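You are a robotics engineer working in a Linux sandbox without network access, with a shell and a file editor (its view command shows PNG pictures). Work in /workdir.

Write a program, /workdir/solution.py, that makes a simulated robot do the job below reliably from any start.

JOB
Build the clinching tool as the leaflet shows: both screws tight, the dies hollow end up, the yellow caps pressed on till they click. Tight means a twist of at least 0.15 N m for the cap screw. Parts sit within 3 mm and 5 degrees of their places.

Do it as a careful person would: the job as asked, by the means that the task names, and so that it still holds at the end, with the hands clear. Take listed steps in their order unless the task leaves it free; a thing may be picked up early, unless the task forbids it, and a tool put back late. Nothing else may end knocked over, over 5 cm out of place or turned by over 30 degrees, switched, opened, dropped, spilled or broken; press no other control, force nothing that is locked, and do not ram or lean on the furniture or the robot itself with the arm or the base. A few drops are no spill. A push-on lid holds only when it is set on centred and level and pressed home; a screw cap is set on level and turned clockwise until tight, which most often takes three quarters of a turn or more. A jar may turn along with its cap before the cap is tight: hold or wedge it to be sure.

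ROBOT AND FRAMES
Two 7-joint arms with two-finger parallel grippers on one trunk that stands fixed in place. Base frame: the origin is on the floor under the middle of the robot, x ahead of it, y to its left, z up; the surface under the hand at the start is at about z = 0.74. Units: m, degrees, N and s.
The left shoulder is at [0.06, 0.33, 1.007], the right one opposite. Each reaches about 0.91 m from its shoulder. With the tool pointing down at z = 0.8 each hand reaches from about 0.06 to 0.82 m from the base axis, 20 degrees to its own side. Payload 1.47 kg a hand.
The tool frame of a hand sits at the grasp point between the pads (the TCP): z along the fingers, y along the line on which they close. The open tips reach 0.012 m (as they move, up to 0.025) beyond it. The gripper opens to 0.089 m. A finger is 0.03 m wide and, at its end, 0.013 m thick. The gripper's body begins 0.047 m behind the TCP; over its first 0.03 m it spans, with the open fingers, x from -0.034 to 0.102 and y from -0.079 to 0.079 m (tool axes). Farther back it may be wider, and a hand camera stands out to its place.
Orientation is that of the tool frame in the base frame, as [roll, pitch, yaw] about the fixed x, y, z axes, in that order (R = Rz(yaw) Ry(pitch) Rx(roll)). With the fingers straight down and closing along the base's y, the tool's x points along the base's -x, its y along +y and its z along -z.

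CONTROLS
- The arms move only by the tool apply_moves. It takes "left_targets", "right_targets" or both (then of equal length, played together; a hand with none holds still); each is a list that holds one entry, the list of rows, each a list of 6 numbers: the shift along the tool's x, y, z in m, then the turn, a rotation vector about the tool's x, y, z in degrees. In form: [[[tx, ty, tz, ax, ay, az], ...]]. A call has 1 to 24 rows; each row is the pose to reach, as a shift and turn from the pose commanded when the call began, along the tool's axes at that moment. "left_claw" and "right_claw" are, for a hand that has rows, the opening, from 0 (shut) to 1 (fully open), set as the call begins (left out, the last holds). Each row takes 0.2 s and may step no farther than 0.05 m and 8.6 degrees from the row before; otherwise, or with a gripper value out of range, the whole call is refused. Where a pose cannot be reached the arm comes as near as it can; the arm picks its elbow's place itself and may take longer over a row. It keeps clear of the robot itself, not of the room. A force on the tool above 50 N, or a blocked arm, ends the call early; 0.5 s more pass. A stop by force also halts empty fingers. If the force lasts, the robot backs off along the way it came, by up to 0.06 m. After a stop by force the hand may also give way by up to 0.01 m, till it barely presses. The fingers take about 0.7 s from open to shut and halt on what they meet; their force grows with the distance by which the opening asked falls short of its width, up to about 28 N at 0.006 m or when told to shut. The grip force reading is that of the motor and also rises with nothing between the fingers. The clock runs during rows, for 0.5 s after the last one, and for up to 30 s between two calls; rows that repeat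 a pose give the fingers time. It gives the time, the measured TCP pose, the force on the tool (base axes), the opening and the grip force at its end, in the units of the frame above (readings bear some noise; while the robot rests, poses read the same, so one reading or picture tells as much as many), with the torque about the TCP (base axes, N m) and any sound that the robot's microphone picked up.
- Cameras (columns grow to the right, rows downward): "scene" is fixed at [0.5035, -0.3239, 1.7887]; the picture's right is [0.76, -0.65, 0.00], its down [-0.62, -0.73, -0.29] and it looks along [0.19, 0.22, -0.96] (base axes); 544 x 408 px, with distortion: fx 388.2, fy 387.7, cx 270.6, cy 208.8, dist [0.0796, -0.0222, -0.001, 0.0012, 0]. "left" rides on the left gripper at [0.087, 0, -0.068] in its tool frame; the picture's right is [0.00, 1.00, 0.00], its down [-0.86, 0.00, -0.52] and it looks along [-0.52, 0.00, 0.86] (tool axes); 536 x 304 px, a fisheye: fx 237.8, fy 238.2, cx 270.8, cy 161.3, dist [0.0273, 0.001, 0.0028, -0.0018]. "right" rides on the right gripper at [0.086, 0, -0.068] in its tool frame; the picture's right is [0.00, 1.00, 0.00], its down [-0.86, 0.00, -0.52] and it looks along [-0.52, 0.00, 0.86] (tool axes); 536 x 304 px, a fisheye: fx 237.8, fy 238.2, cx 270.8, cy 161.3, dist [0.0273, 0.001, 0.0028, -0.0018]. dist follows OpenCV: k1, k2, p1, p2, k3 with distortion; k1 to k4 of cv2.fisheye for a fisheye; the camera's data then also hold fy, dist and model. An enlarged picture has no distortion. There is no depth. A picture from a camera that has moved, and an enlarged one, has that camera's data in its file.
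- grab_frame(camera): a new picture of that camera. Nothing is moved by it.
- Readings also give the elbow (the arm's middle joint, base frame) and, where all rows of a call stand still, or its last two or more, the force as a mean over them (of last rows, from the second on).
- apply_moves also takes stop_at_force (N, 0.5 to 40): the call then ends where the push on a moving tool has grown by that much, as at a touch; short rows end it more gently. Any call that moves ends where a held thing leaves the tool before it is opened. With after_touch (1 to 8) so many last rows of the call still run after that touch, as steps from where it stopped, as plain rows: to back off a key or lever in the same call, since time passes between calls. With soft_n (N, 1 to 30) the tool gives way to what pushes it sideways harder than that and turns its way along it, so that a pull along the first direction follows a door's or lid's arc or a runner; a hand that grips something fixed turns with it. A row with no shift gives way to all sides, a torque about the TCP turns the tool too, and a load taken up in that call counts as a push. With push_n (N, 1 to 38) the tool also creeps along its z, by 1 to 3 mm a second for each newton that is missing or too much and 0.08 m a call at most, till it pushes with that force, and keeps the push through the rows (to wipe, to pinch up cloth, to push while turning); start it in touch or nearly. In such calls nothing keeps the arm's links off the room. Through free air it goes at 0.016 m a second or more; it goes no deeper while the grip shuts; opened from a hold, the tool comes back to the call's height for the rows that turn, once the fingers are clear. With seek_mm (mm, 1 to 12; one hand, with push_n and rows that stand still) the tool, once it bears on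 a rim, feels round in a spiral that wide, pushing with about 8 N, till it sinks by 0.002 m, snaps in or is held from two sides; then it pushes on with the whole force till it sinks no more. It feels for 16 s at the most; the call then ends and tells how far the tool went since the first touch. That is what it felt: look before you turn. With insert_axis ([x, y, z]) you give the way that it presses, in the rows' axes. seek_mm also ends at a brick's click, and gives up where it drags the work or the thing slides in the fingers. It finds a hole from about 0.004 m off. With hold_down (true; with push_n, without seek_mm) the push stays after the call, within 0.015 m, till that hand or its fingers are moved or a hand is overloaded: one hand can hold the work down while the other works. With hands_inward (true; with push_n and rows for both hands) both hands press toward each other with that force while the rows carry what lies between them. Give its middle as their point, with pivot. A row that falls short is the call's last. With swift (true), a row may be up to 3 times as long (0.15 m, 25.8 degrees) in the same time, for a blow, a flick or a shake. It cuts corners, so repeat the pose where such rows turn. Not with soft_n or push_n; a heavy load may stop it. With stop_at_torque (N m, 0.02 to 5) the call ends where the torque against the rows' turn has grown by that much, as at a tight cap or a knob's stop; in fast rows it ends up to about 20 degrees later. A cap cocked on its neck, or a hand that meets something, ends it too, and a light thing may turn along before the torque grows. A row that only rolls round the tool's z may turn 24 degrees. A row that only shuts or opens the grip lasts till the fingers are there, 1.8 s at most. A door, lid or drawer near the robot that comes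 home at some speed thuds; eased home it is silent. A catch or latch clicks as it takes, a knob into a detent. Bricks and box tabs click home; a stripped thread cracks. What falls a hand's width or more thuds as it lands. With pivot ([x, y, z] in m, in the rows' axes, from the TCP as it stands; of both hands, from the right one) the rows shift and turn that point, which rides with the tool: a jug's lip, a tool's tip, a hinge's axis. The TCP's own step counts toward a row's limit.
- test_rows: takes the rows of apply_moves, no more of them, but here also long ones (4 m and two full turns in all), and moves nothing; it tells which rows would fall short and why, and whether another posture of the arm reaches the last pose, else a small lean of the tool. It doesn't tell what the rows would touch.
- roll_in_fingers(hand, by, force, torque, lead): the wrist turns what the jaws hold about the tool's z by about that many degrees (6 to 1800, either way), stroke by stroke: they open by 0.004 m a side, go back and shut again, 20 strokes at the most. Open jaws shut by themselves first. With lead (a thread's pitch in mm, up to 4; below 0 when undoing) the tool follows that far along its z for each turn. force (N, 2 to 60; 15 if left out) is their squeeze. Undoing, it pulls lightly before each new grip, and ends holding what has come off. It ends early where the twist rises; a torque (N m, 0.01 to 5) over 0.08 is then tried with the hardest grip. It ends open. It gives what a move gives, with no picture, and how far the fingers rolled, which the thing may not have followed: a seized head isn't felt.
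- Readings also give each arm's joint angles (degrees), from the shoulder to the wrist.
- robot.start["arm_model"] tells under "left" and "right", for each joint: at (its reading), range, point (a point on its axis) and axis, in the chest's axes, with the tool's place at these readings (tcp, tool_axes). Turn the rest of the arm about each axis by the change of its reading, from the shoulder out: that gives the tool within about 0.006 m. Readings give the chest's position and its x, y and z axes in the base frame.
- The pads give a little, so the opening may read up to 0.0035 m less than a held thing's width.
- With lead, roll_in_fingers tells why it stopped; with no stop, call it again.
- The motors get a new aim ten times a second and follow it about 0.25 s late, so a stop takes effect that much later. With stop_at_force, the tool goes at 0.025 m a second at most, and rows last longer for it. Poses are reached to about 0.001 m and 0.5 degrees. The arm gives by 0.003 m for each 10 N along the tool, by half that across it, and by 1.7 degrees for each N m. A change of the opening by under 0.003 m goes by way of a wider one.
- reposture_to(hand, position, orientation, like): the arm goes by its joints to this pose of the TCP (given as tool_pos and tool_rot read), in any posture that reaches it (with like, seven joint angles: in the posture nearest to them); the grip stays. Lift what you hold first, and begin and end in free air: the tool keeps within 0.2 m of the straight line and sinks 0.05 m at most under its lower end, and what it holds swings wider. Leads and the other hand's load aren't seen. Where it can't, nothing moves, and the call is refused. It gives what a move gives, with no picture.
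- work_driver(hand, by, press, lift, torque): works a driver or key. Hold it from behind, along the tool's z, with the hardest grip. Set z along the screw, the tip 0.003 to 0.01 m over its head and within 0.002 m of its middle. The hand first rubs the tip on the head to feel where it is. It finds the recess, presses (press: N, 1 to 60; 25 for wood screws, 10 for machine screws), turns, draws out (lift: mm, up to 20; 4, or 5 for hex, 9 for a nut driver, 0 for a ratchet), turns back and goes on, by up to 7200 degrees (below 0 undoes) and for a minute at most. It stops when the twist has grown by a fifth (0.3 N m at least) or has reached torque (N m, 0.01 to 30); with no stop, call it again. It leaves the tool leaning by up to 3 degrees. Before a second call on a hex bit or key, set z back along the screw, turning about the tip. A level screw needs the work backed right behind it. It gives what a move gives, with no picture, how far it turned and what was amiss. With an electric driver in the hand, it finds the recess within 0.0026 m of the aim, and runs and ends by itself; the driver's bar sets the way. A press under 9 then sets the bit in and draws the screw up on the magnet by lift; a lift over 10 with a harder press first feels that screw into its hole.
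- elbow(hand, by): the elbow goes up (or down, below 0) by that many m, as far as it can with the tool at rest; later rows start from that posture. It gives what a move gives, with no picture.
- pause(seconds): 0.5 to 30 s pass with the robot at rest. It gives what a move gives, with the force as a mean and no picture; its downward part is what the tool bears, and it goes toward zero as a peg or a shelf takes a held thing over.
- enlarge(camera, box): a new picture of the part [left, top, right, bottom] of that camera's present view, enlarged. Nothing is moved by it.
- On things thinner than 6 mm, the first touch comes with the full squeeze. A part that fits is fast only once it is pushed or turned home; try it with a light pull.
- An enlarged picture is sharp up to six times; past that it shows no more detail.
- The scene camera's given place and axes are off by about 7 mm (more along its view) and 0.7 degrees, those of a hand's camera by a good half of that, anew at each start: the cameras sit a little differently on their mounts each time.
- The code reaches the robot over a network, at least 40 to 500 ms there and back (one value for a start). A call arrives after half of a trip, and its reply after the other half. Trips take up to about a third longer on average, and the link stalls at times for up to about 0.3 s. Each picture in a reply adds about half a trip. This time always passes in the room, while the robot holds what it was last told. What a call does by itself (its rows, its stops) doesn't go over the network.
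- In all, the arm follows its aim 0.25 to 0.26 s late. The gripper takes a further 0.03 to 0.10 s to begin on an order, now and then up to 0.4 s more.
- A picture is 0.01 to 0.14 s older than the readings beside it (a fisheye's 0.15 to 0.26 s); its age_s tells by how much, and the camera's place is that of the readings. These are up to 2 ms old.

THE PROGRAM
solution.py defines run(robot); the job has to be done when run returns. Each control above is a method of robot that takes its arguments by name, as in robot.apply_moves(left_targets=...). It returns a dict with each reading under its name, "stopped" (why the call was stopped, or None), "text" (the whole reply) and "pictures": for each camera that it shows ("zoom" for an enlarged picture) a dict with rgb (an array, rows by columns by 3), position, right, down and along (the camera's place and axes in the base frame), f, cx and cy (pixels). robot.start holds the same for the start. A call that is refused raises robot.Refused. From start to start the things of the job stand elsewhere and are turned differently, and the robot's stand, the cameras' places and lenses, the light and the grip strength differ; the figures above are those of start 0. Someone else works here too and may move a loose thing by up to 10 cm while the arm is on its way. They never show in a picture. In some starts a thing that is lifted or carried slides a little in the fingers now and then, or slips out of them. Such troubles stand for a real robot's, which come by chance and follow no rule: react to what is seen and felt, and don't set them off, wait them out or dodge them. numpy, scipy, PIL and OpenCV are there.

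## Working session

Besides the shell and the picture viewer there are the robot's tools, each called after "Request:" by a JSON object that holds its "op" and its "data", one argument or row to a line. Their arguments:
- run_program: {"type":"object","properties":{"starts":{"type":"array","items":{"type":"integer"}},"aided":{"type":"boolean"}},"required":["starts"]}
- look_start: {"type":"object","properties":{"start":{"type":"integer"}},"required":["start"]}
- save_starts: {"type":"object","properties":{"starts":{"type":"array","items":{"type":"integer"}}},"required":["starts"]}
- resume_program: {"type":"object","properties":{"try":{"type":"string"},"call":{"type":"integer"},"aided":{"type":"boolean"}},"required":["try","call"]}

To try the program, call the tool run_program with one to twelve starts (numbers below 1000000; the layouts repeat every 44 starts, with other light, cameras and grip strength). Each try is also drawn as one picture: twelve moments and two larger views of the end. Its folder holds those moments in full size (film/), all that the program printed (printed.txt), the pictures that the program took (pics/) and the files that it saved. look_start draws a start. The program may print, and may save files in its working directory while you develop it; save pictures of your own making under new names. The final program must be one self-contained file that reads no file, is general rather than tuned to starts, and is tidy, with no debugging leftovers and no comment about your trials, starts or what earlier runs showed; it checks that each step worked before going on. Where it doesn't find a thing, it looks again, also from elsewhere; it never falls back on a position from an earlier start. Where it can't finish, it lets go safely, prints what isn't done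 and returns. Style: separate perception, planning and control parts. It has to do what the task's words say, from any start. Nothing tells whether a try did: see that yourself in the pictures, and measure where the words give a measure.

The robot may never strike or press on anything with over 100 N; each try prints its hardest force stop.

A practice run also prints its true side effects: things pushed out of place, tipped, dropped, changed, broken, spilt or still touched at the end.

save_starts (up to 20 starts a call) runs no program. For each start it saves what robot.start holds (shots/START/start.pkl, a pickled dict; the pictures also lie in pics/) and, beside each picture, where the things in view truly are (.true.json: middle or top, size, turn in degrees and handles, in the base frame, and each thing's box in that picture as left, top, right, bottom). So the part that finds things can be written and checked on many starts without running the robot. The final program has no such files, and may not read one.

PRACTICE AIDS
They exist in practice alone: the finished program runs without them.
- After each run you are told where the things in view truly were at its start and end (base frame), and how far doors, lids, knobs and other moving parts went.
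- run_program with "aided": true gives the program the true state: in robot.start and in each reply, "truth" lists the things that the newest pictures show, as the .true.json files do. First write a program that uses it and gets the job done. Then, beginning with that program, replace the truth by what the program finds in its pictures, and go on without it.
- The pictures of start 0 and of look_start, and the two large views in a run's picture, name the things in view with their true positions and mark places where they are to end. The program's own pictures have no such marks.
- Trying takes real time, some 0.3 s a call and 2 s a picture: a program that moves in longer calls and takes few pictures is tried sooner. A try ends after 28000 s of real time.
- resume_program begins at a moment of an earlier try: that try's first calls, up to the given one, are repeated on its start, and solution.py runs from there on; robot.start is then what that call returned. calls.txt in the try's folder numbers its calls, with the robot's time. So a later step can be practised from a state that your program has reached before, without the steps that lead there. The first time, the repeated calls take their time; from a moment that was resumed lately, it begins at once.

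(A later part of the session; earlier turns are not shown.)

```bash
cd /workdir; for s in 5 8; do echo == $s; awk '/take_stock/{p=1} p' runs/022_start$s/trace.txt | grep -v "find_on_seat.*none\|recover done\|on purpose" | cut -c1-130; done
```

```text
== 5
  78   123 take_stock 18 things [138.2s]
  88   170 discover hex key [ 0.3897 -0.3825  0.8063] T0 q0.75 
 102   196 discover punch plate [ 0.287  -0.2662  0.77  ] T0 q0.82 [5.0s]
 117   232 discover die [0.3261 0.3927 0.755 ] T0 q0.86 
 130   255 track key holder True q0.76 d(0.0 -0.1 -0.0)mm (-0.0 -0.0 -0.5)deg 
 130   255 plan_move die block L c1.3 seat w40 b12 lean0/0 spin29/-48 
 137   270 track die block True q0.94 d(-0.2 -0.1 0.0)mm (0.0 0.0 0.0)deg 
 145   285 DROP die block [0.428 0.075 0.863] at 11/16
 159   310 discover die block [0.4292 0.0773 0.7764] T9 q0.86 [9.5s]
 159   310 FORCED DRAG die block [0.4292 0.0773 0.7764] T9
 159   310 plan_drag die block R c0.1 stage[0.47 0.07] T9 w0 b1000 lean0/0 spin-3/1 d(39.0 -8.9 0.0)mm (0.0 0.0 0.0)deg [9.6s]
 181   378 discover die block [0.4371 0.0796 0.774 ] T0 q0.68 [8.8s]
 181   378 plan_move die block L c1.2 seat w40 b12 lean0/0 spin3/-48 
 189   403 track die block True q0.92 d(-0.1 0.1 0.0)mm (-0.0 0.0 0.0)deg 
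 197   418 fit_in_hand q0.94 d(0.0 0.2 0.5)mm (-0.1 0.1 0.1)deg 
 201   424 lower short -0.4 calls 3 F[-2.49  2.59  0.88]  
 205   428 find_on_seat die block q0.92 d(-0.0 -0.8 -0.4)mm (0.0 -0.0 -0.1)deg 
 205   428 plan_move cap screw R c4.9 seat w13 b6 lean10/10 spin126/58 
 213   447 track cap screw True q0.70 d(0.2 0.8 -0.0)mm (0.0 0.0 0.0)deg 
 220   461 DROP cap screw [ 0.424 -0.042  0.85 ] at 10/11
 233   484 discover cap screw [ 0.2956 -0.0728  0.7457] T83 q0.44 [8.8s]
 246   518 discover cap screw [ 0.2955 -0.0735  0.7447] T80 q0.54 [5.5s]
 246   518 FORCED DRAG cap screw [ 0.2955 -0.0735  0.7447] T80
 246   518 plan_drag cap screw L c0.0 stage[ 0.24 -0.1 ] T80 w0 b1000 lean0/0 spin1/9 d(-54.7 -43.6 0.0)mm (0.0 0.0 0.0)deg [4.4s]
 269   578 discover cap screw [ 0.287  -0.0706  0.7457] T83 q0.59 [8.2s]
 269   578 plan_move cap screw R c14.2 seat w13 b3 lean43/40 spin75/-103 [4.7s]
 277   609 track cap screw True q0.64 d(0.3 0.4 -0.1)mm (-0.0 0.0 0.7)deg 
 286   626 fit_in_hand q0.74 d(-1.3 0.2 0.5)mm (-0.1 -2.9 -0.1)deg 
 293   636 lower short -3.6 calls 3 F[ 0.25 -0.06 -0.33]  
 297   641 find_on_seat cap screw q0.81 d(-0.3 0.0 -0.8)mm (0.0 -0.1 -0.0)deg 
 297   641 plan_move cap screw R c1.9 seat w13 b7 lean0/0 spin-10/14 
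 302   651 track cap screw True q0.76 d(0.1 0.1 -0.0)mm (0.0 0.0 -0.0)deg 
 308   662 DROP cap screw [0.282 0.276 0.807] at 2/11
 320   682 discover cap screw [0.2839 0.2756 0.756 ] T0 q0.68 [3.4s]
 320   682 plan_move cap screw R c1.8 seat w13 b7 lean0/0 spin8/14 
 324   693 track cap screw True q0.77 d(-0.1 0.1 0.0)mm (0.0 -0.0 0.0)deg 
 332   708 fit_in_hand q0.79 d(-0.4 -0.1 -0.0)mm (0.4 -0.8 0.0)deg 
 337   716 lower short -0.6 calls 3 F[-0.84 -1.16  1.84]  
 341   720 find_on_seat cap screw q0.78 d(0.0 0.0 -2.9)mm (0.0 -0.0 0.0)deg 
 353   741 find_on_seat cap screw q0.81 d(0.0 0.6 -1.2)mm (-0.3 -0.0 -0.0)deg 
 391   813 run_down calls 38 
 431   886 run_down calls 40 
 431   886 plan_key hex key R c-1.7 seat w18 b30 lean0/0 spin-81/-81 [5.0s]
 436   901 track hex key True q0.61 d(-0.2 0.7 -0.0)mm (0.0 0.0 -0.2)deg 
 444   921 fit_in_hand q0.61 d(1.0 0.4 -1.7)mm (-0.1 0.5 0.1)deg 
 453   943 stroke True calls 12 peak 0.40 
 456   950 fit_in_hand q0.73 d(-1.8 -0.4 -2.0)mm (0.1 -0.8 0.0)deg 
 466   975 stroke True calls 13 peak 0.37 
 468   981 DROP hex key [ 0.455 -0.245  0.877] at 9/15
 481  1000 discover hex key [ 0.5098 -0.2927  0.7606] T100 q0.56 [5.7s]
 493  1029 discover hex key [ 0.5096 -0.2925  0.7611] T100 q0.49 [7.7s]
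 493  1029 plan_move hex key R c12.0 stage[ 0.67 -0.53] T87 w6 b20 lean10/3 spin-1/101 
 498  1047 track hex key True q0.64 d(-2.0 1.0 -29.3)mm (0.3 -12.9 -0.5)deg 
 498  1047 plan_move hex key R c13.9 stage[ 0.67 -0.53] T87 w6 b8 lean7/7 spin-2/97 
 502  1052 track hex key True q0.61 d(-0.1 -0.1 0.0)mm (-0.0 -0.0 0.0)deg 
 506  1059 TROUBLE the hex key could not be gripped
 519  1081 discover hex key [ 0.5094 -0.2925  0.7614] T99 q0.52 [7.1s]
 531  1108 discover hex key [ 0.5087 -0.2924  0.7611] T100 q0.54 [7.9s]
 531  1108 plan_move hex key R c12.0 stage[ 0.67 -0.53] T87 w6 b20 lean10/3 spin-1/101 
 536  1126 track hex key True q0.64 d(-1.3 0.5 -28.9)mm (0.4 -12.5 -0.3)deg 
 536  1126 plan_move hex key R c13.9 stage[ 0.67 -0.53] T87 w6 b8 lean7/7 spin-1/97 [3.1s]
 540  1133 track hex key True q0.63 d(0.3 0.4 0.0)mm (-0.0 -0.0 -0.2)deg 
 548  1145 TROUBLE the hex key could not be gripped
 561  1167 discover hex key [ 0.5098 -0.2924  0.7608] T99 q0.51 [7.0s]
 573  1194 discover hex key [ 0.5086 -0.2924  0.7616] T100 q0.54 [4.5s]
 573  1194 plan_move hex key R c12.0 stage[ 0.67 -0.53] T87 w6 b20 lean10/3 spin-1/101 
 578  1208 track hex key True q0.64 d(-1.1 0.4 -29.3)mm (0.5 -12.5 -0.3)deg 
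 578  1208 plan_move hex key R c13.9 stage[ 0.67 -0.53] T87 w6 b8 lean7/7 spin-1/97 
 582  1214 track hex key True q0.50 d(-0.9 -0.3 0.0)mm (0.0 -0.0 0.1)deg 
 588  1224 TROUBLE the hex key could not be gripped
 601  1246 discover hex key [ 0.5096 -0.2924  0.7607] T100 q0.52 [4.9s]
 613  1271 discover hex key [ 0.5099 -0.2923  0.7604] T100 q0.51 [5.7s]
 613  1271 plan_move hex key R c12.0 stage[ 0.67 -0.53] T87 w6 b20 lean10/3 spin-1/101 
 618  1286 track hex key True q0.60 d(-2.9 0.0 -28.6)mm (0.2 -12.9 -0.2)deg 
 618  1286 plan_move hex key R c13.9 stage[ 0.67 -0.53] T87 w6 b8 lean7/7 spin-1/97 [3.0s]
 622  1293 track hex key True q0.64 d(0.6 0.4 -0.0)mm (-0.0 -0.0 -0.1)deg 
 627  1301 TROUBLE the hex key could not be gripped
 640  1324 discover hex key [ 0.5095 -0.2925  0.7614] T100 q0.52 [4.7s]
 653  1349 discover hex key [ 0.5086 -0.2924  0.7611] T99 q0.51 [4.0s]
 653  1349 plan_move hex key R c12.0 stage[ 0.67 -0.53] T87 w6 b20 lean9/3 spin-1/101 
 658  1362 track hex key True q0.60 d(-1.2 0.3 -28.7)mm (0.4 -12.4 -0.3)deg 
 658  1362 plan_move hex key R c13.9 stage[ 0.67 -0.53] T87 w6 b8 lean7/7 spin-1/97 
 662  1367 track hex key True q0.65 d(0.0 0.6 -0.0)mm (-0.0 0.0 -0.2)deg 
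== 8
  77   118 take_stock 18 things [107.8s]
  88   165 discover hex key [ 0.4403 -0.3317  0.8086] T2 q0.72 
  99   188 track key holder True q0.79 d(-0.1 -0.1 0.0)mm (0.0 -0.0 -0.4)deg 
  99   188 plan_move punch plate R c5.9 stage[ 0.66 -0.46] T36 w22 b25 lean20/16 spin-30/15 [16.1s]
 104   212 track punch plate True q0.90 d(-0.4 -0.3 0.1)mm (-0.1 -0.2 -0.0)deg 
 111   226 DROP punch plate [ 0.649 -0.46   0.787] at 11/12
 111   226 plan_move die block L c1.3 seat w40 b12 lean0/0 spin-20/-56 
 117   237 track die block True q0.94 d(-0.6 -0.1 0.0)mm (0.0 0.0 0.0)deg 
 124   252 fit_in_hand q0.93 d(-0.1 -0.1 -0.7)mm (0.0 -0.0 -0.1)deg 
 129   258 lower short 0.7 calls 3 F[-0.1 -0.2 -5.7]  
 133   263 find_on_seat die block q0.93 d(0.3 0.8 -0.3)mm (0.2 0.1 0.0)deg 
 133   263 plan_move cap screw L c1.8 seat w13 b7 lean0/0 spin-11/8 
 137   269 track cap screw True q0.84 d(-0.0 0.3 -0.0)mm (-0.0 0.0 -0.0)deg 
 145   284 DROP cap screw [0.496 0.035 0.819] at 8/10
 159   310 discover punch plate none [9.8s]
 159   310 discover cap screw [0.4943 0.0317 0.7873] T1 q0.79 [6.4s]
 159   310 plan_move cap screw L c1.7 seat w13 b7 lean1/0 spin3/8 
 164   336 track cap screw True q0.82 d(-0.6 0.2 0.1)mm (0.1 0.5 0.0)deg 
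 170   346 fit_in_hand q0.83 d(-0.3 0.0 0.1)mm (-0.1 -0.6 -0.0)deg 
 176   355 lower short -0.5 calls 3 F[-1.66  2.08  3.96]  
 180   359 find_on_seat cap screw q0.85 d(-0.3 -0.5 -0.7)mm (0.3 -0.2 0.0)deg 
 180   359 plan_move cap screw L c1.8 seat w13 b7 lean0/0 spin16/0 
 184   366 track cap screw True q0.80 d(-0.3 0.4 0.0)mm (-0.0 0.0 -0.0)deg 
 191   379 fit_in_hand q0.80 d(0.0 -0.0 -0.1)mm (-0.2 0.0 -0.0)deg 
 196   387 lower short -0.6 calls 3 F[-1.41  0.76  4.25]  
 200   391 find_on_seat cap screw q0.78 d(-0.3 -0.5 -0.9)mm (0.3 -0.2 0.0)deg 
 247   472 find_on_seat cap screw q0.82 d(0.1 -0.2 -5.2)mm (0.1 0.0 0.0)deg 
 247   472 run_down calls 47 
 286   542 find_on_seat cap screw q0.80 d(-0.1 0.1 -5.1)mm (-0.0 -0.1 -0.0)deg 
 286   542 run_down calls 39 
 286   542 plan_key hex key R c-1.7 seat w18 b30 lean2/2 spin-88/-88 [3.8s]
 293   559 track hex key True q0.53 d(-0.2 -0.3 0.2)mm (-0.6 0.7 0.2)deg 
 300   578 fit_in_hand q0.55 d(-3.2 0.2 0.2)mm (0.1 1.3 0.1)deg 
 302   580 fit_in_hand q0.60 d(2.4 0.2 0.3)mm (-0.1 1.1 0.1)deg 
 309   596 stroke True calls 12 peak 0.41 
 311   600 fit_in_hand q0.67 d(-0.7 -0.3 -0.2)mm (0.1 -0.3 -0.2)deg 
 322   618 stroke True calls 13 peak 0.40 
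 325   627 fit_in_hand q0.68 d(0.4 -0.0 -0.7)mm (0.0 0.2 0.1)deg 
 329   636 lower short 0.0 calls 3 F[-0.9  0.4  0.9]  
 333   640 track hex key True q0.42 d(0.1 1.0 -3.0)mm (-0.0 0.0 -0.2)deg 
 333   640 plan_move die R c2.2 seat w16 b6 lean0/0 spin-6/48 
 338   650 track die True q0.80 d(-0.3 -0.6 -0.0)mm (0.0 0.0 -0.0)deg 
 344   662 fit_in_hand q0.72 d(-0.1 0.0 -0.6)mm (0.2 -0.1 -0.0)deg 
 352   673 lower short 0.6 calls 3 F[-2.37 -3.11  7.63]  
 356   678 find_on_seat die q0.71 d(0.2 -0.0 1.8)mm (0.1 0.1 -0.0)deg 
 356   678 plan_move die L c2.6 seat w16 b6 lean0/0 spin95/-57 
 363   693 track die True q0.89 d(-0.3 0.1 -0.0)mm (0.0 0.0 0.0)deg 
 371   709 fit_in_hand q0.88 d(-2.8 -0.1 1.9)mm (0.1 0.3 0.0)deg 
 373   711 fit_in_hand q0.85 d(0.0 -0.0 0.0)mm (0.1 0.1 -0.0)deg 
 378   718 lower short -1.7 calls 3 F[-0.43  3.92  3.75]  
 382   723 find_on_seat die q0.74 d(-0.3 0.0 0.9)mm (-0.0 -0.2 -0.0)deg 
 382   723 plan_move pillar L c0.4 seat w16 b36 lean0/0 spin5/12 [3.5s]
 386   731 track pillar True q0.79 d(-0.9 -0.1 0.0)mm (-0.0 0.0 -0.0)deg 
 392   744 fit_in_hand q0.68 d(-0.1 -0.4 0.3)mm (0.3 -0.1 -0.0)deg 
 399   754 lower short -0.3 calls 3 F[-1.74  1.65  3.33]  
 403   760 find_on_seat pillar q0.82 d(-0.1 -0.2 0.9)mm (-0.1 -0.2 0.0)deg 
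 403   760 plan_move pillar L c0.4 seat w16 b32 lean0/0 spin13/-4 [3.2s]
 408   769 track pillar True q0.76 d(-0.4 -0.1 0.0)mm (-0.0 -0.0 0.0)deg 
 414   781 DROP pillar [0.629 0.337 0.813] at 5/14
 426   802 discover punch plate none [12.3s]
 426   802 discover pillar [0.6119 0.2655 0.753 ] T96 q0.61 [7.6s]
 436   838 discover pillar [0.6118 0.2656 0.753 ] T96 q0.58 [5.4s]
 436   838 plan_move pillar L c28.9 stage[ 0.35 -0.06] T96 w16 b6 lean6/6 spin93/12 [6.4s]
 441   857 track pillar True q0.55 d(0.2 -0.6 0.1)mm (0.0 0.0 -0.0)deg 
 448   872 fit_in_hand q0.84 d(-0.2 -0.7 2.5)mm (0.0 -1.6 -0.3)deg 
 454   880 track pillar True q0.61 d(-0.4 -0.6 0.0)mm (0.0 -0.0 -0.2)deg 
 454   880 plan_move pillar L c6.6 seat w16 b12 lean46/50 spin23/89 [7.4s]
 458   892 track pillar True q0.59 d(-0.0 -0.1 -0.0)mm (0.0 -0.0 -0.2)deg 
 465   906 fit_in_hand q0.70 d(-0.1 -0.3 0.5)mm (0.1 -0.6 0.0)deg 
 470   915 lower short 0.2 calls 3 F[-2.49  1.63  8.02]  
 474   920 find_on_seat pillar q0.79 d(0.1 0.0 0.3)mm (0.2 0.0 0.0)deg 
 474   920 plan_move spring L c0.6 seat w31 b20 lean0/0 spin-13/-18 [4.3s]
 479   933 track spring True q0.77 d(0.0 0.1 0.0)mm (0.0 0.0 -0.0)deg 
 486   945 DROP spring [0.42  0.015 0.841] at 4/7
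 500   969 discover punch plate none [28.0s]
 500   969 discover spring [0.4208 0.0107 0.787 ] T0 q0.88 [4.2s]
 500   969 plan_move spring L c0.6 seat w31 b20 lean0/0 spin9/-18 
 505  1006 track spring True q0.73 d(-0.1 0.0 0.0)mm (-0.0 -0.0 -0.0)deg 
 511  1016 fit_in_hand q0.71 d(-0.9 -0.0 0.3)mm (0.1 -1.8 0.0)deg 
 516  1028 lower short -0.2 calls 4 F[ 0.4 -0.5  0.1]  
 520  1033 find_on_seat spring q0.78 d(0.1 0.1 -2.0)mm (-0.0 0.0 0.0)deg 
 532  1050 find_on_seat spring q0.87 d(0.4 -0.5 -0.7)mm (-0.1 -0.1 0.0)deg 
 532  1050 plan_move spring R c1.0 seat w31 b17 lean10/10 spin-1/13 [3.2s]
 540  1072 track spring True q0.79 d(0.0 -0.3 0.0)mm (0.0 -0.0 0.0)deg 
 546  1083 DROP spring [ 0.719 -0.098  0.908] at 3/13
 559  1103 discover punch plate [0.733  0.0389 0.7824] T28 q0.55 [10.0s]
 559  1103 discover spring [ 0.6365 -0.1195  0.7552] T90 q0.64 
 569  1130 discover punch plate none [3.7s]
 581  1152 discover spring [ 0.6371 -0.1197  0.7567] T91 q0.55 [4.8s]
 581  1152 FORCED DRAG spring [ 0.6371 -0.1197  0.7567] T91
 581  1152 plan_drag spring R c0.0 stage[ 0.55 -0.09] T91 w0 b1000 lean0/0 spin-20/-24 d(-68.2 15.6 0.0)mm (0.0 0.0 0.0)deg [19.6s
 600  1215 discover spring [ 0.5707 -0.1045  0.7552] T90 q0.53 [6.8s]
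 600  1215 plan_move spring L c9.1 stage[0.45 0.56] T90 w31 b26 lean0/0 spin12/16 [18.3s]
 608  1259 track spring True q0.64 d(-0.2 0.1 -0.0)mm (0.0 0.0 -0.1)deg 
 615  1274 fit_in_hand q0.70 d(-0.1 -0.3 -0.6)mm (-0.0 1.9 -0.1)deg 
 622  1283 track spring True q0.67 d(0.7 -0.1 -0.0)mm (0.0 0.0 -0.5)deg 
 622  1283 plan_move spring L c5.6 seat w31 b15 lean40/50 spin32/51 
 626  1289 track spring True q0.52 d(-0.1 0.2 -0.0)mm (0.0 0.0 0.5)deg 
 633  1303 fit_in_hand q0.56 d(-1.5 -0.2 1.5)mm (0.1 1.6 0.0)deg 
 641  1318 lower short 0.7 calls 4 F[-0.1 -0.5  0.4]  
 645  1322 find_on_seat spring q0.81 d(-0.2 0.3 -0.4)mm (0.0 0.1 -0.0)deg 
 660  1344 discover punch plate none 
 673  1361 discover punch plate none [11.3s]
 765  1494 discover punch plate [ 0.6133 -0.4717  0.761 ] T111 q0.49 [24.9s]
 777  1542 discover punch plate [ 0.6135 -0.4605  0.761 ] T111 q0.68 [4.4s]
 777  1542 FORCED DRAG punch plate [ 0.6135 -0.4605  0.761 ] T111
 777  1542 plan_drag punch plate R c1.0 stage[ 0.66 -0.4 ] T111 w0 b1000 lean0/0 spin-2/-8 d(30.4 63.1 0.0)mm (0.0 0.0 0.0)deg [6.
 794  1585 discover punch plate [ 0.6372 -0.4003  0.7614] T90 q0.77 [5.7s]
 794  1585 plan_move punch plate R c8.1 stage[ 0.65 -0.47] T36 w22 b25 lean20/34 spin11/-70 [10.0s]
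 798  1605 track punch plate True q0.74 d(0.3 -0.2 0.7)mm (0.0 -0.1 0.0)deg 
 805  1618 fit_in_hand q0.75 d(-0.2 0.1 -0.5)mm (0.0 0.4 -0.1)deg 
 812  1627 track punch plate True q0.74 d(0.5 -0.2 0.0)mm (-0.0 -0.0 0.1)deg 
 812  1627 plan_move punch plate R c2.0 seat w22 b25 lean16/20 spin-86/-39 
 817  1633 track punch plate True q0.87 d(-0.3 0.6 -0.0)mm (0.0 0.0 -0.1)deg 
 824  1649 fit_in_hand q0.87 d(-0.2 -0.0 0.4)mm (0.1 -0.7 -0.3)deg 
 831  1659 lower short 0.2 calls 3 F[-0.4  0.2 -2.4]  
 835  1664 find_on_seat punch plate q0.86 d(0.0 -0.2 -0.6)mm (0.0 0.1 -0.1)deg 
 835  1664 plan_move yellow cap L c0.9 seat w26 b13 lean0/0 spin-4/12 
 843  1684 track yellow cap True q0.92 d(-0.1 -0.0 -0.0)mm (-0.0 0.0 -0.0)deg 
 850  1695 DROP yellow cap [ 0.337 -0.141  0.804] at 2/8
 863  1717 discover yellow cap [ 0.336  -0.1369  0.7497] T0 q0.84 
 863  1717 plan_move yellow cap L c0.9 seat w26 b13 lean0/0 spin6/12 
 868  1728 track yellow cap True q0.92 d(-0.1 0.3 0.0)mm (0.0 0.0 -0.0)deg 
 874  1739 fit_in_hand q0.74 d(0.5 -0.2 -0.3)mm (0.0 2.8 -0.0)deg 
 878  1746 lower short 0.8 calls 3 F[-0.82  1.22  4.95] snap 
 882  1750 find_on_seat yellow cap q0.92 d(-0.1 -0.3 0.0)mm (0.1 0.2 -0.0)deg 
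 882  1750 plan_move yellow cap R c2.7 seat w26 b9 lean10/10 spin-128/67 
 890  1768 track yellow cap True q0.93 d(0.1 0.0 -0.0)mm (0.0 0.0 -0.0)deg 
 898  1785 fit_in_hand q0.78 d(-0.3 0.3 -0.2)mm (-0.0 -1.2 -0.2)deg 
 904  1794 lower short -0.1 calls 3 F[-0.77 -1.95  2.78] snap 
 908  1798 find_on_seat yellow cap q0.91 d(0.4 0.2 0.1)mm (-0.3 -0.1 -0.0)deg 
 921  1821 find_on_seat punch plate q0.89 d(0.6 0.0 0.8)mm (0.1 0.2 -0.1)deg 
 921  1821 find_on_seat yellow cap q0.87 d(-0.2 -0.1 0.6)mm (0.0 0.1 -0.0)deg 
 921  1821 find_on_seat yellow cap q0.89 d(0.4 0.2 0.5)mm (0.1 0.2 0.0)deg 
```

```bash
cd /workdir; wc -l src/*.py; ls tools tmp runs | head -100; cat src/a_*.py src/b_*.py
```

```text
   266 src/a_geometry.py
   176 src/b_models.py
   566 src/c_perception.py
   108 src/d_bench.py
   378 src/e_planning.py
   196 src/f_arm.py
   140 src/g_eyes.py
   170 src/h_hands.py
    72 src/i_screws.py
   200 src/j_job.py
  2272 total
runs:
002_start0
003_start1
003_start14
004_start14
005_start14
006_start14
007_start14
008_start14
009_start14
010_start14
011_start14
012_start14
013_start14
014_start14
015_start0
015_start1
015_start12
015_start13
015_start17
015_start19
015_start2
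015_start3
015_start5
015_start6
015_start7
015_start9
016_start0
016_start1
016_start13
016_start7
017_start6
017_start7
018_start7
019_start7
020_start10
020_start15
020_start6
020_start7
021_start0
021_start1
021_start12
021_start13
021_start14
021_start2
021_start7
021_start9
022_start3
022_start4
022_start5
022_start8

tmp:
a.png
a1.png
a13.png
b.png
b1.py
b10.pkl
b2.py
b3.py
b4.py
b5.py
b6.py
b7.pkl
b7.py
b8.py
c.png
cal_016_start0.pkl
cal_016_start1.pkl
cal_016_start13.pkl
cal_016_start7.pkl
cal_017_start6.pkl
cal_020_start10.pkl
cal_020_start15.pkl
cal_020_start6.pkl
cal_020_start7.pkl
cal_021_start0.pkl
cal_021_start1.pkl
cal_021_start12.pkl
cal_021_start14.pkl
cal_021_start2.pkl
cal_021_start9.pkl
dev1.py
dev2.py
e.py
k.py
k1.py
k2.py
k3.py
k4.py
k5.py
mc.pkl
mc.py
mc2.py
mc_bad.pkl
mk.py
o1.txt
o2.txt
q.py
"""Builds the clinching tool with two arms and their hand cameras.

The file has five parts: geometry, models of the things, perception, planning and control.
Lengths are in metres and angles in degrees. A pose is a 4 x 4 matrix in the base frame, and
most functions also take stacks of poses.
"""
from dataclasses import dataclass, field
from functools import cached_property, lru_cache, partial

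import cv2
import numpy as np
from scipy.linalg import block_diag
from scipy.spatial.transform import Rotation

# ======================================================================================
# Geometry
# ======================================================================================

UP = np.array([0.0, 0.0, 1.0])


def rotation(vectors):
    """Rotation matrices of rotation vectors given in degrees."""
    vectors = np.array(vectors, float)
    matrices = Rotation.from_rotvec(vectors.reshape(-1, 3), degrees=True).as_matrix()
    return matrices.reshape(vectors.shape[:-1] + (3, 3))


def rotation_vector(matrices):
    vectors = Rotation.from_matrix(matrices.reshape(-1, 3, 3)).as_rotvec(degrees=True)
    return vectors.reshape(matrices.shape[:-1])


def frame(position=(0, 0, 0), axes=np.eye(3)):
    position, axes = np.asarray(position, float), np.asarray(axes, float)
    pose = np.zeros(np.broadcast_shapes(position.shape[:-1], axes.shape[:-2]) + (4, 4))
    pose[..., :3, :3], pose[..., :3, 3], pose[..., 3, 3] = axes, position, 1
    return pose


def turn(axis, degrees):
    """Poses that only turn about 'x', 'y' or 'z'."""
    return frame(axes=rotation(np.multiply.outer(degrees, np.eye(3)["xyz".index(axis)])))


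def origin(pose):
    return pose[..., :3, 3]


def axes(pose):
    return pose[..., :3, :3]


def z_axis(pose):
    return pose[..., :3, 2]


def inverse(pose):
    back = axes(pose).swapaxes(-1, -2)
    return frame(-(back @ origin(pose)[..., None])[..., 0], back)


def mapped(pose, points):
    """Points given in a pose's own axes, in the frame that the pose is given in."""
    points = np.asarray(points, float)
    if points.ndim == 1:
        return axes(pose) @ points + origin(pose)
    return points @ axes(pose).swapaxes(-1, -2) + origin(pose)[..., None, :]


def shifted(pose, shift):
    return frame(origin(pose) + shift, axes(pose))


def twisted(pose, twist, about):
    """A pose shifted by twist[:3] and turned by twist[3:] about a point."""
    spin = rotation(twist[..., 3:])
    return frame(about + twist[..., :3] + spin @ (origin(pose) - about), spin @ axes(pose))


def unit(vectors):
    return vectors / (np.linalg.norm(vectors, axis=-1, keepdims=True) + 1e-12)


def angle(a, b):
    return np.degrees(np.arccos(np.clip(np.sum(unit(a) * unit(b), -1), -1, 1)))


def tilt(pose):
    return angle(z_axis(pose), UP)


def swing(a, b):
    """Rotation vectors of the shortest turns that take direction a to direction b."""
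    return unit(np.cross(a, b)) * angle(a, b)[..., None]


def heading(vectors):
    return np.degrees(np.arctan2(vectors[..., 1], vectors[..., 0]))


def wrapped(degrees):
    return (degrees + 180) % 360 - 180


def ticks(length, spacing, least=1):
    """Evenly spread fractions of a length, about a spacing apart."""
    count = max(least, round(length / spacing))
    return (np.arange(count) + 0.5) / count


def circle(radius, spacing):
    """Unit vectors round the z axis."""
    phase = 2 * np.pi * ticks(2 * np.pi * radius, spacing, 14)
    return np.stack([np.cos(phase), np.sin(phase), 0 * phase], 1)


def rows_of(*columns):
    """Samples as one array of (sample, quantity, xyz)."""
    return np.stack(np.broadcast_arrays(*columns), 1)


class Box:
    """A solid between two corners, optionally moved as a whole."""

    def __init__(self, low, high, pose=frame()):
        self.half = np.abs(np.subtract(high, low)) / 2
        self.pose = pose @ frame(np.add(low, high) / 2)
        self.back = inverse(self.pose)
        signs = np.array([[x, y, z] for x in (-1, 1) for y in (-1, 1) for z in (-1, 1)])
        self.hull = mapped(self.pose, signs * self.half)

    def _placed(self, samples):
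        samples = np.concatenate(samples) @ axes(self.pose).T
        samples[:, 0] += origin(self.pose)
        return samples

    def creases(self, spacing):
        """Samples of the edges: place, direction and the normals of the two faces."""
        samples = []
        for i in range(3):
            along, first, second = np.roll(np.eye(3), -i, 0)
            run = np.outer(2 * ticks(2 * self.half[i], spacing) - 1, along)
            samples += [rows_of((run + a + b) * self.half, along, a, b)
                        for a in (first, -first) for b in (second, -second)]
        return self._placed(samples)

    def skin(self, spacing):
        """Samples of the faces: place and normal."""
        samples = []
        for i in range(3):
            normal, first, second = np.roll(np.eye(3), -i, 0)
            u, v = np.meshgrid(*(2 * ticks(2 * self.half @ side, spacing) - 1 for side in (first, second)))
            sheet = np.outer(u, first) + np.outer(v, second)
            samples += [rows_of((sheet + n) * self.half, n) for n in (normal, -normal)]
        return self._placed(samples)

    def depth(self, points):
        return np.min(self.half - abs(mapped(self.back, points)), -1)

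    def crossing(self, points, eye, shrink):
        """Where the lines from the points to the eye enter and leave the solid."""
        points = mapped(self.back, points)
        rays = mapped(self.back, eye) - points + 1e-12
        ends = (np.array([[[-1]], [[1]]]) * (self.half - shrink) - points) / rays
        return ends.min(0).max(1), ends.max(0).min(1)


class Cylinder:
    """A solid round a line that is parallel to z."""

    BEVEL = 0.00015

    def __init__(self, radius, bottom, top, x=0.0):
        self.radius, self.bottom, self.top = radius, bottom, top
        self.foot = np.array([x, 0.0, 0.0])
        self.hull = np.concatenate([self._ring(z, circle(radius, 0.006)) for z in (bottom, top)])

    def _ring(self, z, outward):
        return self.foot + z * UP + self.radius * outward

    def _heights(self, spacing):
        return self.bottom + (self.top - self.bottom) * ticks(self.top - self.bottom, spacing)

    def creases(self, spacing):
        out = circle(self.radius, spacing)
        return np.concatenate([rows_of(self._ring(z, out) - self.BEVEL * (out + face), np.cross(UP, out), out, face)
                               for z, face in ((self.bottom, -UP), (self.top, UP))])

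    def flanks(self, spacing):
        """Points of the axis, each with a signed radius: the side on which its outline lies."""
        return [[*(self.foot + z * UP), side * self.radius] for z in self._heights(spacing) for side in (-1, 1)]

    def skin(self, spacing):
        out = circle(self.radius, spacing)
        wall = [rows_of(self._ring(z, out), out) for z in self._heights(spacing)]
        ends = [rows_of(self._ring(z, 0.8 * out), face) for z, face in ((self.bottom, -UP), (self.top, UP))]
        return np.concatenate(wall + ends)

    def depth(self, points):
        aside = np.linalg.norm((points - self.foot)[:, :2], axis=1)
        return np.minimum.reduce([self.radius - aside, points[:, 2] - self.bottom, self.top - points[:, 2]])

    def crossing(self, points, eye, shrink):
        rays = eye - points + 1e-12
        flat, off = rays[:, :2], (points - self.foot)[:, :2]
        a, b = np.sum(flat * flat, 1), np.sum(flat * off, 1)
        root = np.sqrt(np.maximum(b * b - a * (np.sum(off * off, 1) - (self.radius - shrink) ** 2), 0))
        ends = (np.array([[self.bottom + shrink], [self.top - shrink]]) - points[:, 2]) / rays[:, 2]
        return np.maximum((-b - root) / a, ends.min(0)), np.minimum((-b + root) / a, ends.max(0))


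class Shape:
    """Solids, and the rims of holes in them: (radius, x, z, +1 if it opens upward or -1)."""

    def __init__(self, solids, rims=()):
        self.solids, self.rims = solids, rims
        self.hull = np.concatenate([solid.hull for solid in solids])
        self.centre = (self.hull.min(0) + self.hull.max(0)) / 2
        self.radius = np.linalg.norm(self.hull - self.centre, axis=1).max()
        self.spacing = spacing = max(self.radius / 20, 0.0015)
        creases = [solid.creases(spacing) for solid in solids]
        for radius, x, z, facing in rims:
            out = circle(radius, spacing)
            creases.append(rows_of([x, 0, z] + radius * out, np.cross(UP, out), facing * UP, facing * UP))
        self.creases = np.concatenate(creases)
        flanks = [row for solid in solids if isinstance(solid, Cylinder) for row in solid.flanks(spacing)]
        self.flanks = np.reshape(flanks, (-1, 4))
        self._coarse = max(self.radius / 18, 0.003)

    @cached_property
    def skin(self):
        return np.concatenate([solid.skin(self._coarse) for solid in self.solids])

    @cached_property
    def cloud(self):
        """Points all over the surface, for keeping clear of it."""
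        return np.concatenate([self.skin[:, 0]] + [s.creases(self._coarse)[:, 0] for s in self.solids])

    def outline(self, eyes, every=1):
        """The edges as seen from each eye: places, directions and whether they face it."""
        creases, flanks = self.creases[::every], self.flanks[::every]
        facing = [eyes @ creases[:, k].T > np.sum(creases[:, k] * creases[:, 0], 1) for k in (2, 3)]
        toward = (eyes[:, None] - flanks[:, :3]) * [1, 1, 0]
        reach = np.linalg.norm(toward, axis=-1, keepdims=True) + 1e-9
        sine = np.minimum(np.abs(flanks[:, 3:]) / reach, 1)
        aside = toward[..., [1, 0, 2]] * [-1, 1, 0] * np.sqrt(1 - sine ** 2) * np.sign(flanks[:, 3:])
        sides = flanks[:, :3] + (toward * sine + aside) * np.abs(flanks[:, 3:]) / reach
        points = np.concatenate([np.broadcast_to(creases[:, 0], (len(eyes), len(creases), 3)), sides], 1)
        directions = np.concatenate([creases[:, 1], np.tile(UP, (len(flanks), 1))])
        return points, directions, np.concatenate([facing[0] | facing[1], sine[..., 0] < 0.7], 1)

    def encloses(self, points, depth):
        within = np.max([solid.depth(points) for solid in self.solids], 0) > depth
        for radius, x, _, _ in self.rims:
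            within &= np.hypot(points[:, 0] - x, points[:, 1]) > radius + 3 * depth
        return within

    def hides(self, points, eye):
        hidden = np.zeros(len(points), bool)
        for solid in self.solids:
            enter, leave = solid.crossing(points, eye, 0.0002)
            hidden |= (leave > np.maximum(enter, 0) + 1e-9) & (enter < 1)
        return hidden


# ======================================================================================
# Models of the things
# ======================================================================================

TABLE, GREY, BEIGE, YELLOW, BLUE, RED = range(6)
TABLE_HEIGHT = 0.74


def slab(length, width, bottom, top, x=0.0, y=0.0):
    return Box((x - length / 2, y - width / 2, bottom), (x + length / 2, y + width / 2, top))


def bores(radius, xs, *faces):
    return [(radius, x, z, facing) for x in xs for z, facing in faces]


def both(x):
    return -x, x


@dataclass(eq=False)
class Hold:
    """A stretch along the z of any of the frames, on which pads that close along its y can bear."""
    width: float
    bottom: float
    top: float
    frames: np.ndarray = field(default_factory=lambda: frame()[None])
    flat: bool = False


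def by_the_ends(radius, length):
    return Hold(length, -radius, radius, frame(length / 2 * UP) @ turn("x", [90, -90]), flat=True)


@dataclass(eq=False)
class Kind:
    """A sort of thing. Its own z points up as it sits in the finished tool."""
    name: str
    shape: Shape
    colours: tuple
    period: int = 180           # the turn about its own z that leaves it the same; 0 if it is round
    count: int = 1
    deck: Box = None            # the solid on whose top other things may come to lie
    rolls: tuple = (0,)         # the turns about its own x at which it can rest
    stages: tuple = ()          # and those at which it may be set down for a new grip
    holds: tuple = ()           # none if it is fixed to the bench
    weight: float = 0.0
    balance: float = 0.0        # the height of its centre of gravity


@dataclass(eq=False)
class Thing:
    kind: Kind
    pose: np.ndarray
    fitted: bool = False        # it is in its place in the tool
    doubtful: bool = False      # it wants a closer look

    @property
    def centre(self):
        return mapped(self.pose, self.kind.shape.centre)

    @property
    def hull(self):
        return mapped(self.pose, self.kind.shape.hull)

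    @property
    def loose(self):
        return bool(self.kind.holds) and not self.fitted


BASE_TOP, BLOCK_TOP = 0.025, 0.043
SCREW_X, DIE_X, PILLAR_X = 0.040, 0.014, 0.084
THREAD_PITCH, THREAD_DEPTH, SCREW_LENGTH, SOCKET_DEPTH = 0.00125, 0.0057, 0.032, 0.0037

BASE_SLAB, BLOCK_SLAB, PLATE_SLAB = slab(0.23, 0.11, 0.003, BASE_TOP), slab(0.108, 0.04, 0, 0.018), slab(0.208, 0.044, 0, 0.016)
RACK_SLAB, REST_FOOT = slab(0.24, 0.05, 0.003, 0.018), slab(0.149, 0.069, 0, 0.0037)

BASE = Kind("base", Shape(
    [slab(0.28, 0.12, 0, 0.003), BASE_SLAB] + [slab(0.08, 0.008, BASE_TOP, 0.031, y=y) for y in both(0.0244)],
    bores(0.0081, both(PILLAR_X), (BASE_TOP, 1)) + bores(0.004, both(SCREW_X), (BASE_TOP, 1))),
    (GREY,), deck=BASE_SLAB)
LEAFLET = Kind("leaflet", Shape(
    [slab(0.42, 0.19, 0, 0.003),
     Box((-0.21, 0, 0), (0.21, 0.003, 0.305), frame((0, -0.0965, 0.0015)) @ turn("x", -30))]),
    (BEIGE, GREY), period=360)
RACK = Kind("rack", Shape([slab(0.272, 0.046, 0, 0.003), RACK_SLAB]), (BEIGE,), deck=RACK_SLAB)
REST = Kind("rest", Shape([REST_FOOT] + [slab(0.0155, 0.0655, 0.0037, 0.0256, x) for x in both(0.056)]),
            (BEIGE,), deck=REST_FOOT)
HOLDER = Kind("key holder", Shape([slab(0.0635, 0.0353, 0, 0.003), slab(0.0318, 0.0318, 0.003, 0.0495)], bores(0.0042, [0], (0.0495, 1))), (BEIGE,))

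KEY = Kind("hex key", Shape([Cylinder(0.0032, 0, 0.1175), slab(0.082, 0.017, 0.1175, 0.1325)]), (RED,),
           rolls=(0, 87, 180), stages=(87,), weight=1.0, balance=0.1,
           holds=(Hold(0.018, 0.118, 0.133, frame(np.outer([-0.008, 0, 0.008], [1, 0, 0])), flat=True),
                  Hold(0.006, 0.02, 0.11, turn("z", [90]))))
BLOCK = Kind("die block", Shape(
    [BLOCK_SLAB], bores(0.0044, both(SCREW_X), (0, -1), (0.018, 1)) + bores(0.0083, both(DIE_X), (0, -1), (0.018, 1))),
    (GREY,), deck=BLOCK_SLAB, rolls=(0, 90), stages=(0, 45), weight=4.9, balance=0.009,
    holds=(Hold(0.04, 0, 0.018, flat=True), Hold(0.018, -0.02, 0.02, frame(0.009 * UP) @ turn("x", [90, -90]), flat=True)))
SCREW = Kind("cap screw", Shape([Cylinder(0.0038, 0, 0.024), Cylinder(0.0065, 0.024, 0.032)], bores(0.0036, [0], (0.032, 1))),
             (GREY,), 0, 2, rolls=(0, 35, 83, 180), stages=(0, 83), weight=0.15, balance=0.02,
             holds=(Hold(0.013, 0.024, 0.032), Hold(0.0076, 0, 0.022),
                    Hold(0.033, -0.004, 0.004, frame((0.002, 0, 0.016)) @ turn("y", -7) @ turn("x", [90, -90]))))
DIE = Kind("die", Shape([Cylinder(0.008, 0, 0.03)], bores(0.0045, [0], (0.03, 1))),
           (YELLOW, BEIGE), 0, 2, rolls=(0, 90, 180), stages=(0, 90), weight=0.5, balance=0.015,
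           holds=(Hold(0.016, 0, 0.03), by_the_ends(0.008, 0.03)))
PILLAR = Kind("pillar", Shape([Cylinder(0.008, 0, 0.02), Cylinder(0.016, 0.02, 0.025), Cylinder(0.008, 0.025, 0.0965),
                               Cylinder(0.005, 0.103, 0.104)]),
              (GREY,), 0, 2, rolls=(0, 96), stages=(0, 96), weight=2.0, balance=0.045,
              holds=(Hold(0.016, 0.026, 0.096), Hold(0.016, 0, 0.019)))
SPRING = Kind("spring", Shape([Cylinder(0.0155, 0, 0.044)], bores(0.0086, [0], (0, -1), (0.044, 1))),
              (BLUE,), 0, 2, rolls=(0, 90), stages=(0, 90), weight=0.5, balance=0.022,
              holds=(Hold(0.031, 0, 0.044), by_the_ends(0.0155, 0.044)))
PLATE = Kind("punch plate", Shape(
    [PLATE_SLAB, Cylinder(0.011, 0.016, 0.046)]
    + [Cylinder(0.0053, -0.006, 0, x) for x in both(DIE_X)] + [Cylinder(0.0025, -0.014, -0.006, x) for x in both(DIE_X)],
    bores(0.0085, both(PILLAR_X), (0, -1), (0.016, 1))),
    (GREY,), deck=PLATE_SLAB, rolls=(0, 36, 90, 111, 180), stages=(36, 150), weight=4.6, balance=0.011,
    holds=(Hold(0.044, 0, 0.016, flat=True), Hold(0.022, 0.016, 0.046, turn("z", np.arange(0, 180, 30))),
           Hold(0.016, -0.022, 0.022, frame((0.04, 0, 0.008)) @ turn("x", [90, -90]), flat=True)))
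CAP = Kind("yellow cap", Shape([Cylinder(0.013, 0, 0.0195)], bores(0.008, [0], (0, -1))),
           (YELLOW,), 0, 2, rolls=(0, 90, 180), stages=(0, 90), weight=0.1, balance=0.011,
           holds=(Hold(0.026, 0, 0.0195), by_the_ends(0.013, 0.0195)))

# Large and plainly coloured things come first, so that they explain their pixels away.
KINDS = RACK, REST, HOLDER, KEY, PLATE, BLOCK, SPRING, PILLAR, CAP, DIE, SCREW


@dataclass(eq=False)
class Step:
    """One picture of the leaflet: where a kind goes, in the axes of the base."""
    kind: Kind
    xs: tuple
    height: float               # of the part's own origin when it has been put in
    entry: float                # how far above that it first meets what guides it
    push: float                 # the force that takes it home
    slack: float = 0.0          # it may be let go this far short, and drops the rest
    clicks: bool = False


STEPS = (
    Step(BLOCK, (0,), BASE_TOP, 0.006, 6),
    Step(SCREW, both(SCREW_X), BLOCK_TOP - 0.024 + THREAD_DEPTH, 0.0183, 5, slack=0.013),
    Step(DIE, both(DIE_X), BASE_TOP, 0.018, 12),
    Step(PILLAR, both(PILLAR_X), BASE_TOP - 0.02, 0.02, 12),
    Step(SPRING, both(PILLAR_X), 0.03, 0.079, 5, slack=0.02),
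    Step(PLATE, (0,), 0.074, 0.035, 6),
    Step(CAP, both(PILLAR_X), 0.094, 0.015, 14, clicks=True))
KEY_RETURN = Step(KEY, (0,), 0.003, 0.0465, 4, slack=0.01)      # in the axes of its holder


# The gripper, in the tool's axes.
FULL_GAP, PAD_WIDTH, PAD_LENGTH = 0.0889, 0.03, 0.04
CAMERA_PLACE = np.array([0.0865, 0.0, -0.0678])


def fingertip(gap):
    """How far the tips reach beyond the TCP at an opening."""
    return np.sqrt(0.055 ** 2 - (gap / 2 - 0.0089) ** 2) - 0.03


@lru_cache(maxsize=None)
def gripper(gap):
    half, tip = gap / 2, fingertip(gap)
    fingers = [Box((-0.015, s * half, tip - PAD_LENGTH), (0.015, s * (half + 0.013), tip)) for s in both(1)]
    knuckles = [Box((-0.016, s * half, -0.047), (0.016, s * (half + 0.033), tip - PAD_LENGTH)) for s in both(1)]
    body = [slab(0.072, 0.11, -0.16, -0.047), slab(0.016, 0.162, -0.09, -0.045), slab(0.09, 0.09, -0.3, -0.16),
            slab(0.057, 0.04, -0.122, -0.08, x=-0.0285)]
    camera = [slab(0.085, 0.036, -0.13, -0.06, x=0.0725)]
    return fingers + knuckles + body + camera


@lru_cache(maxsize=None)
def gripper_in_view(gap):
    return Kind("gripper", Shape(gripper(gap)[:6]), (GREY,))
```

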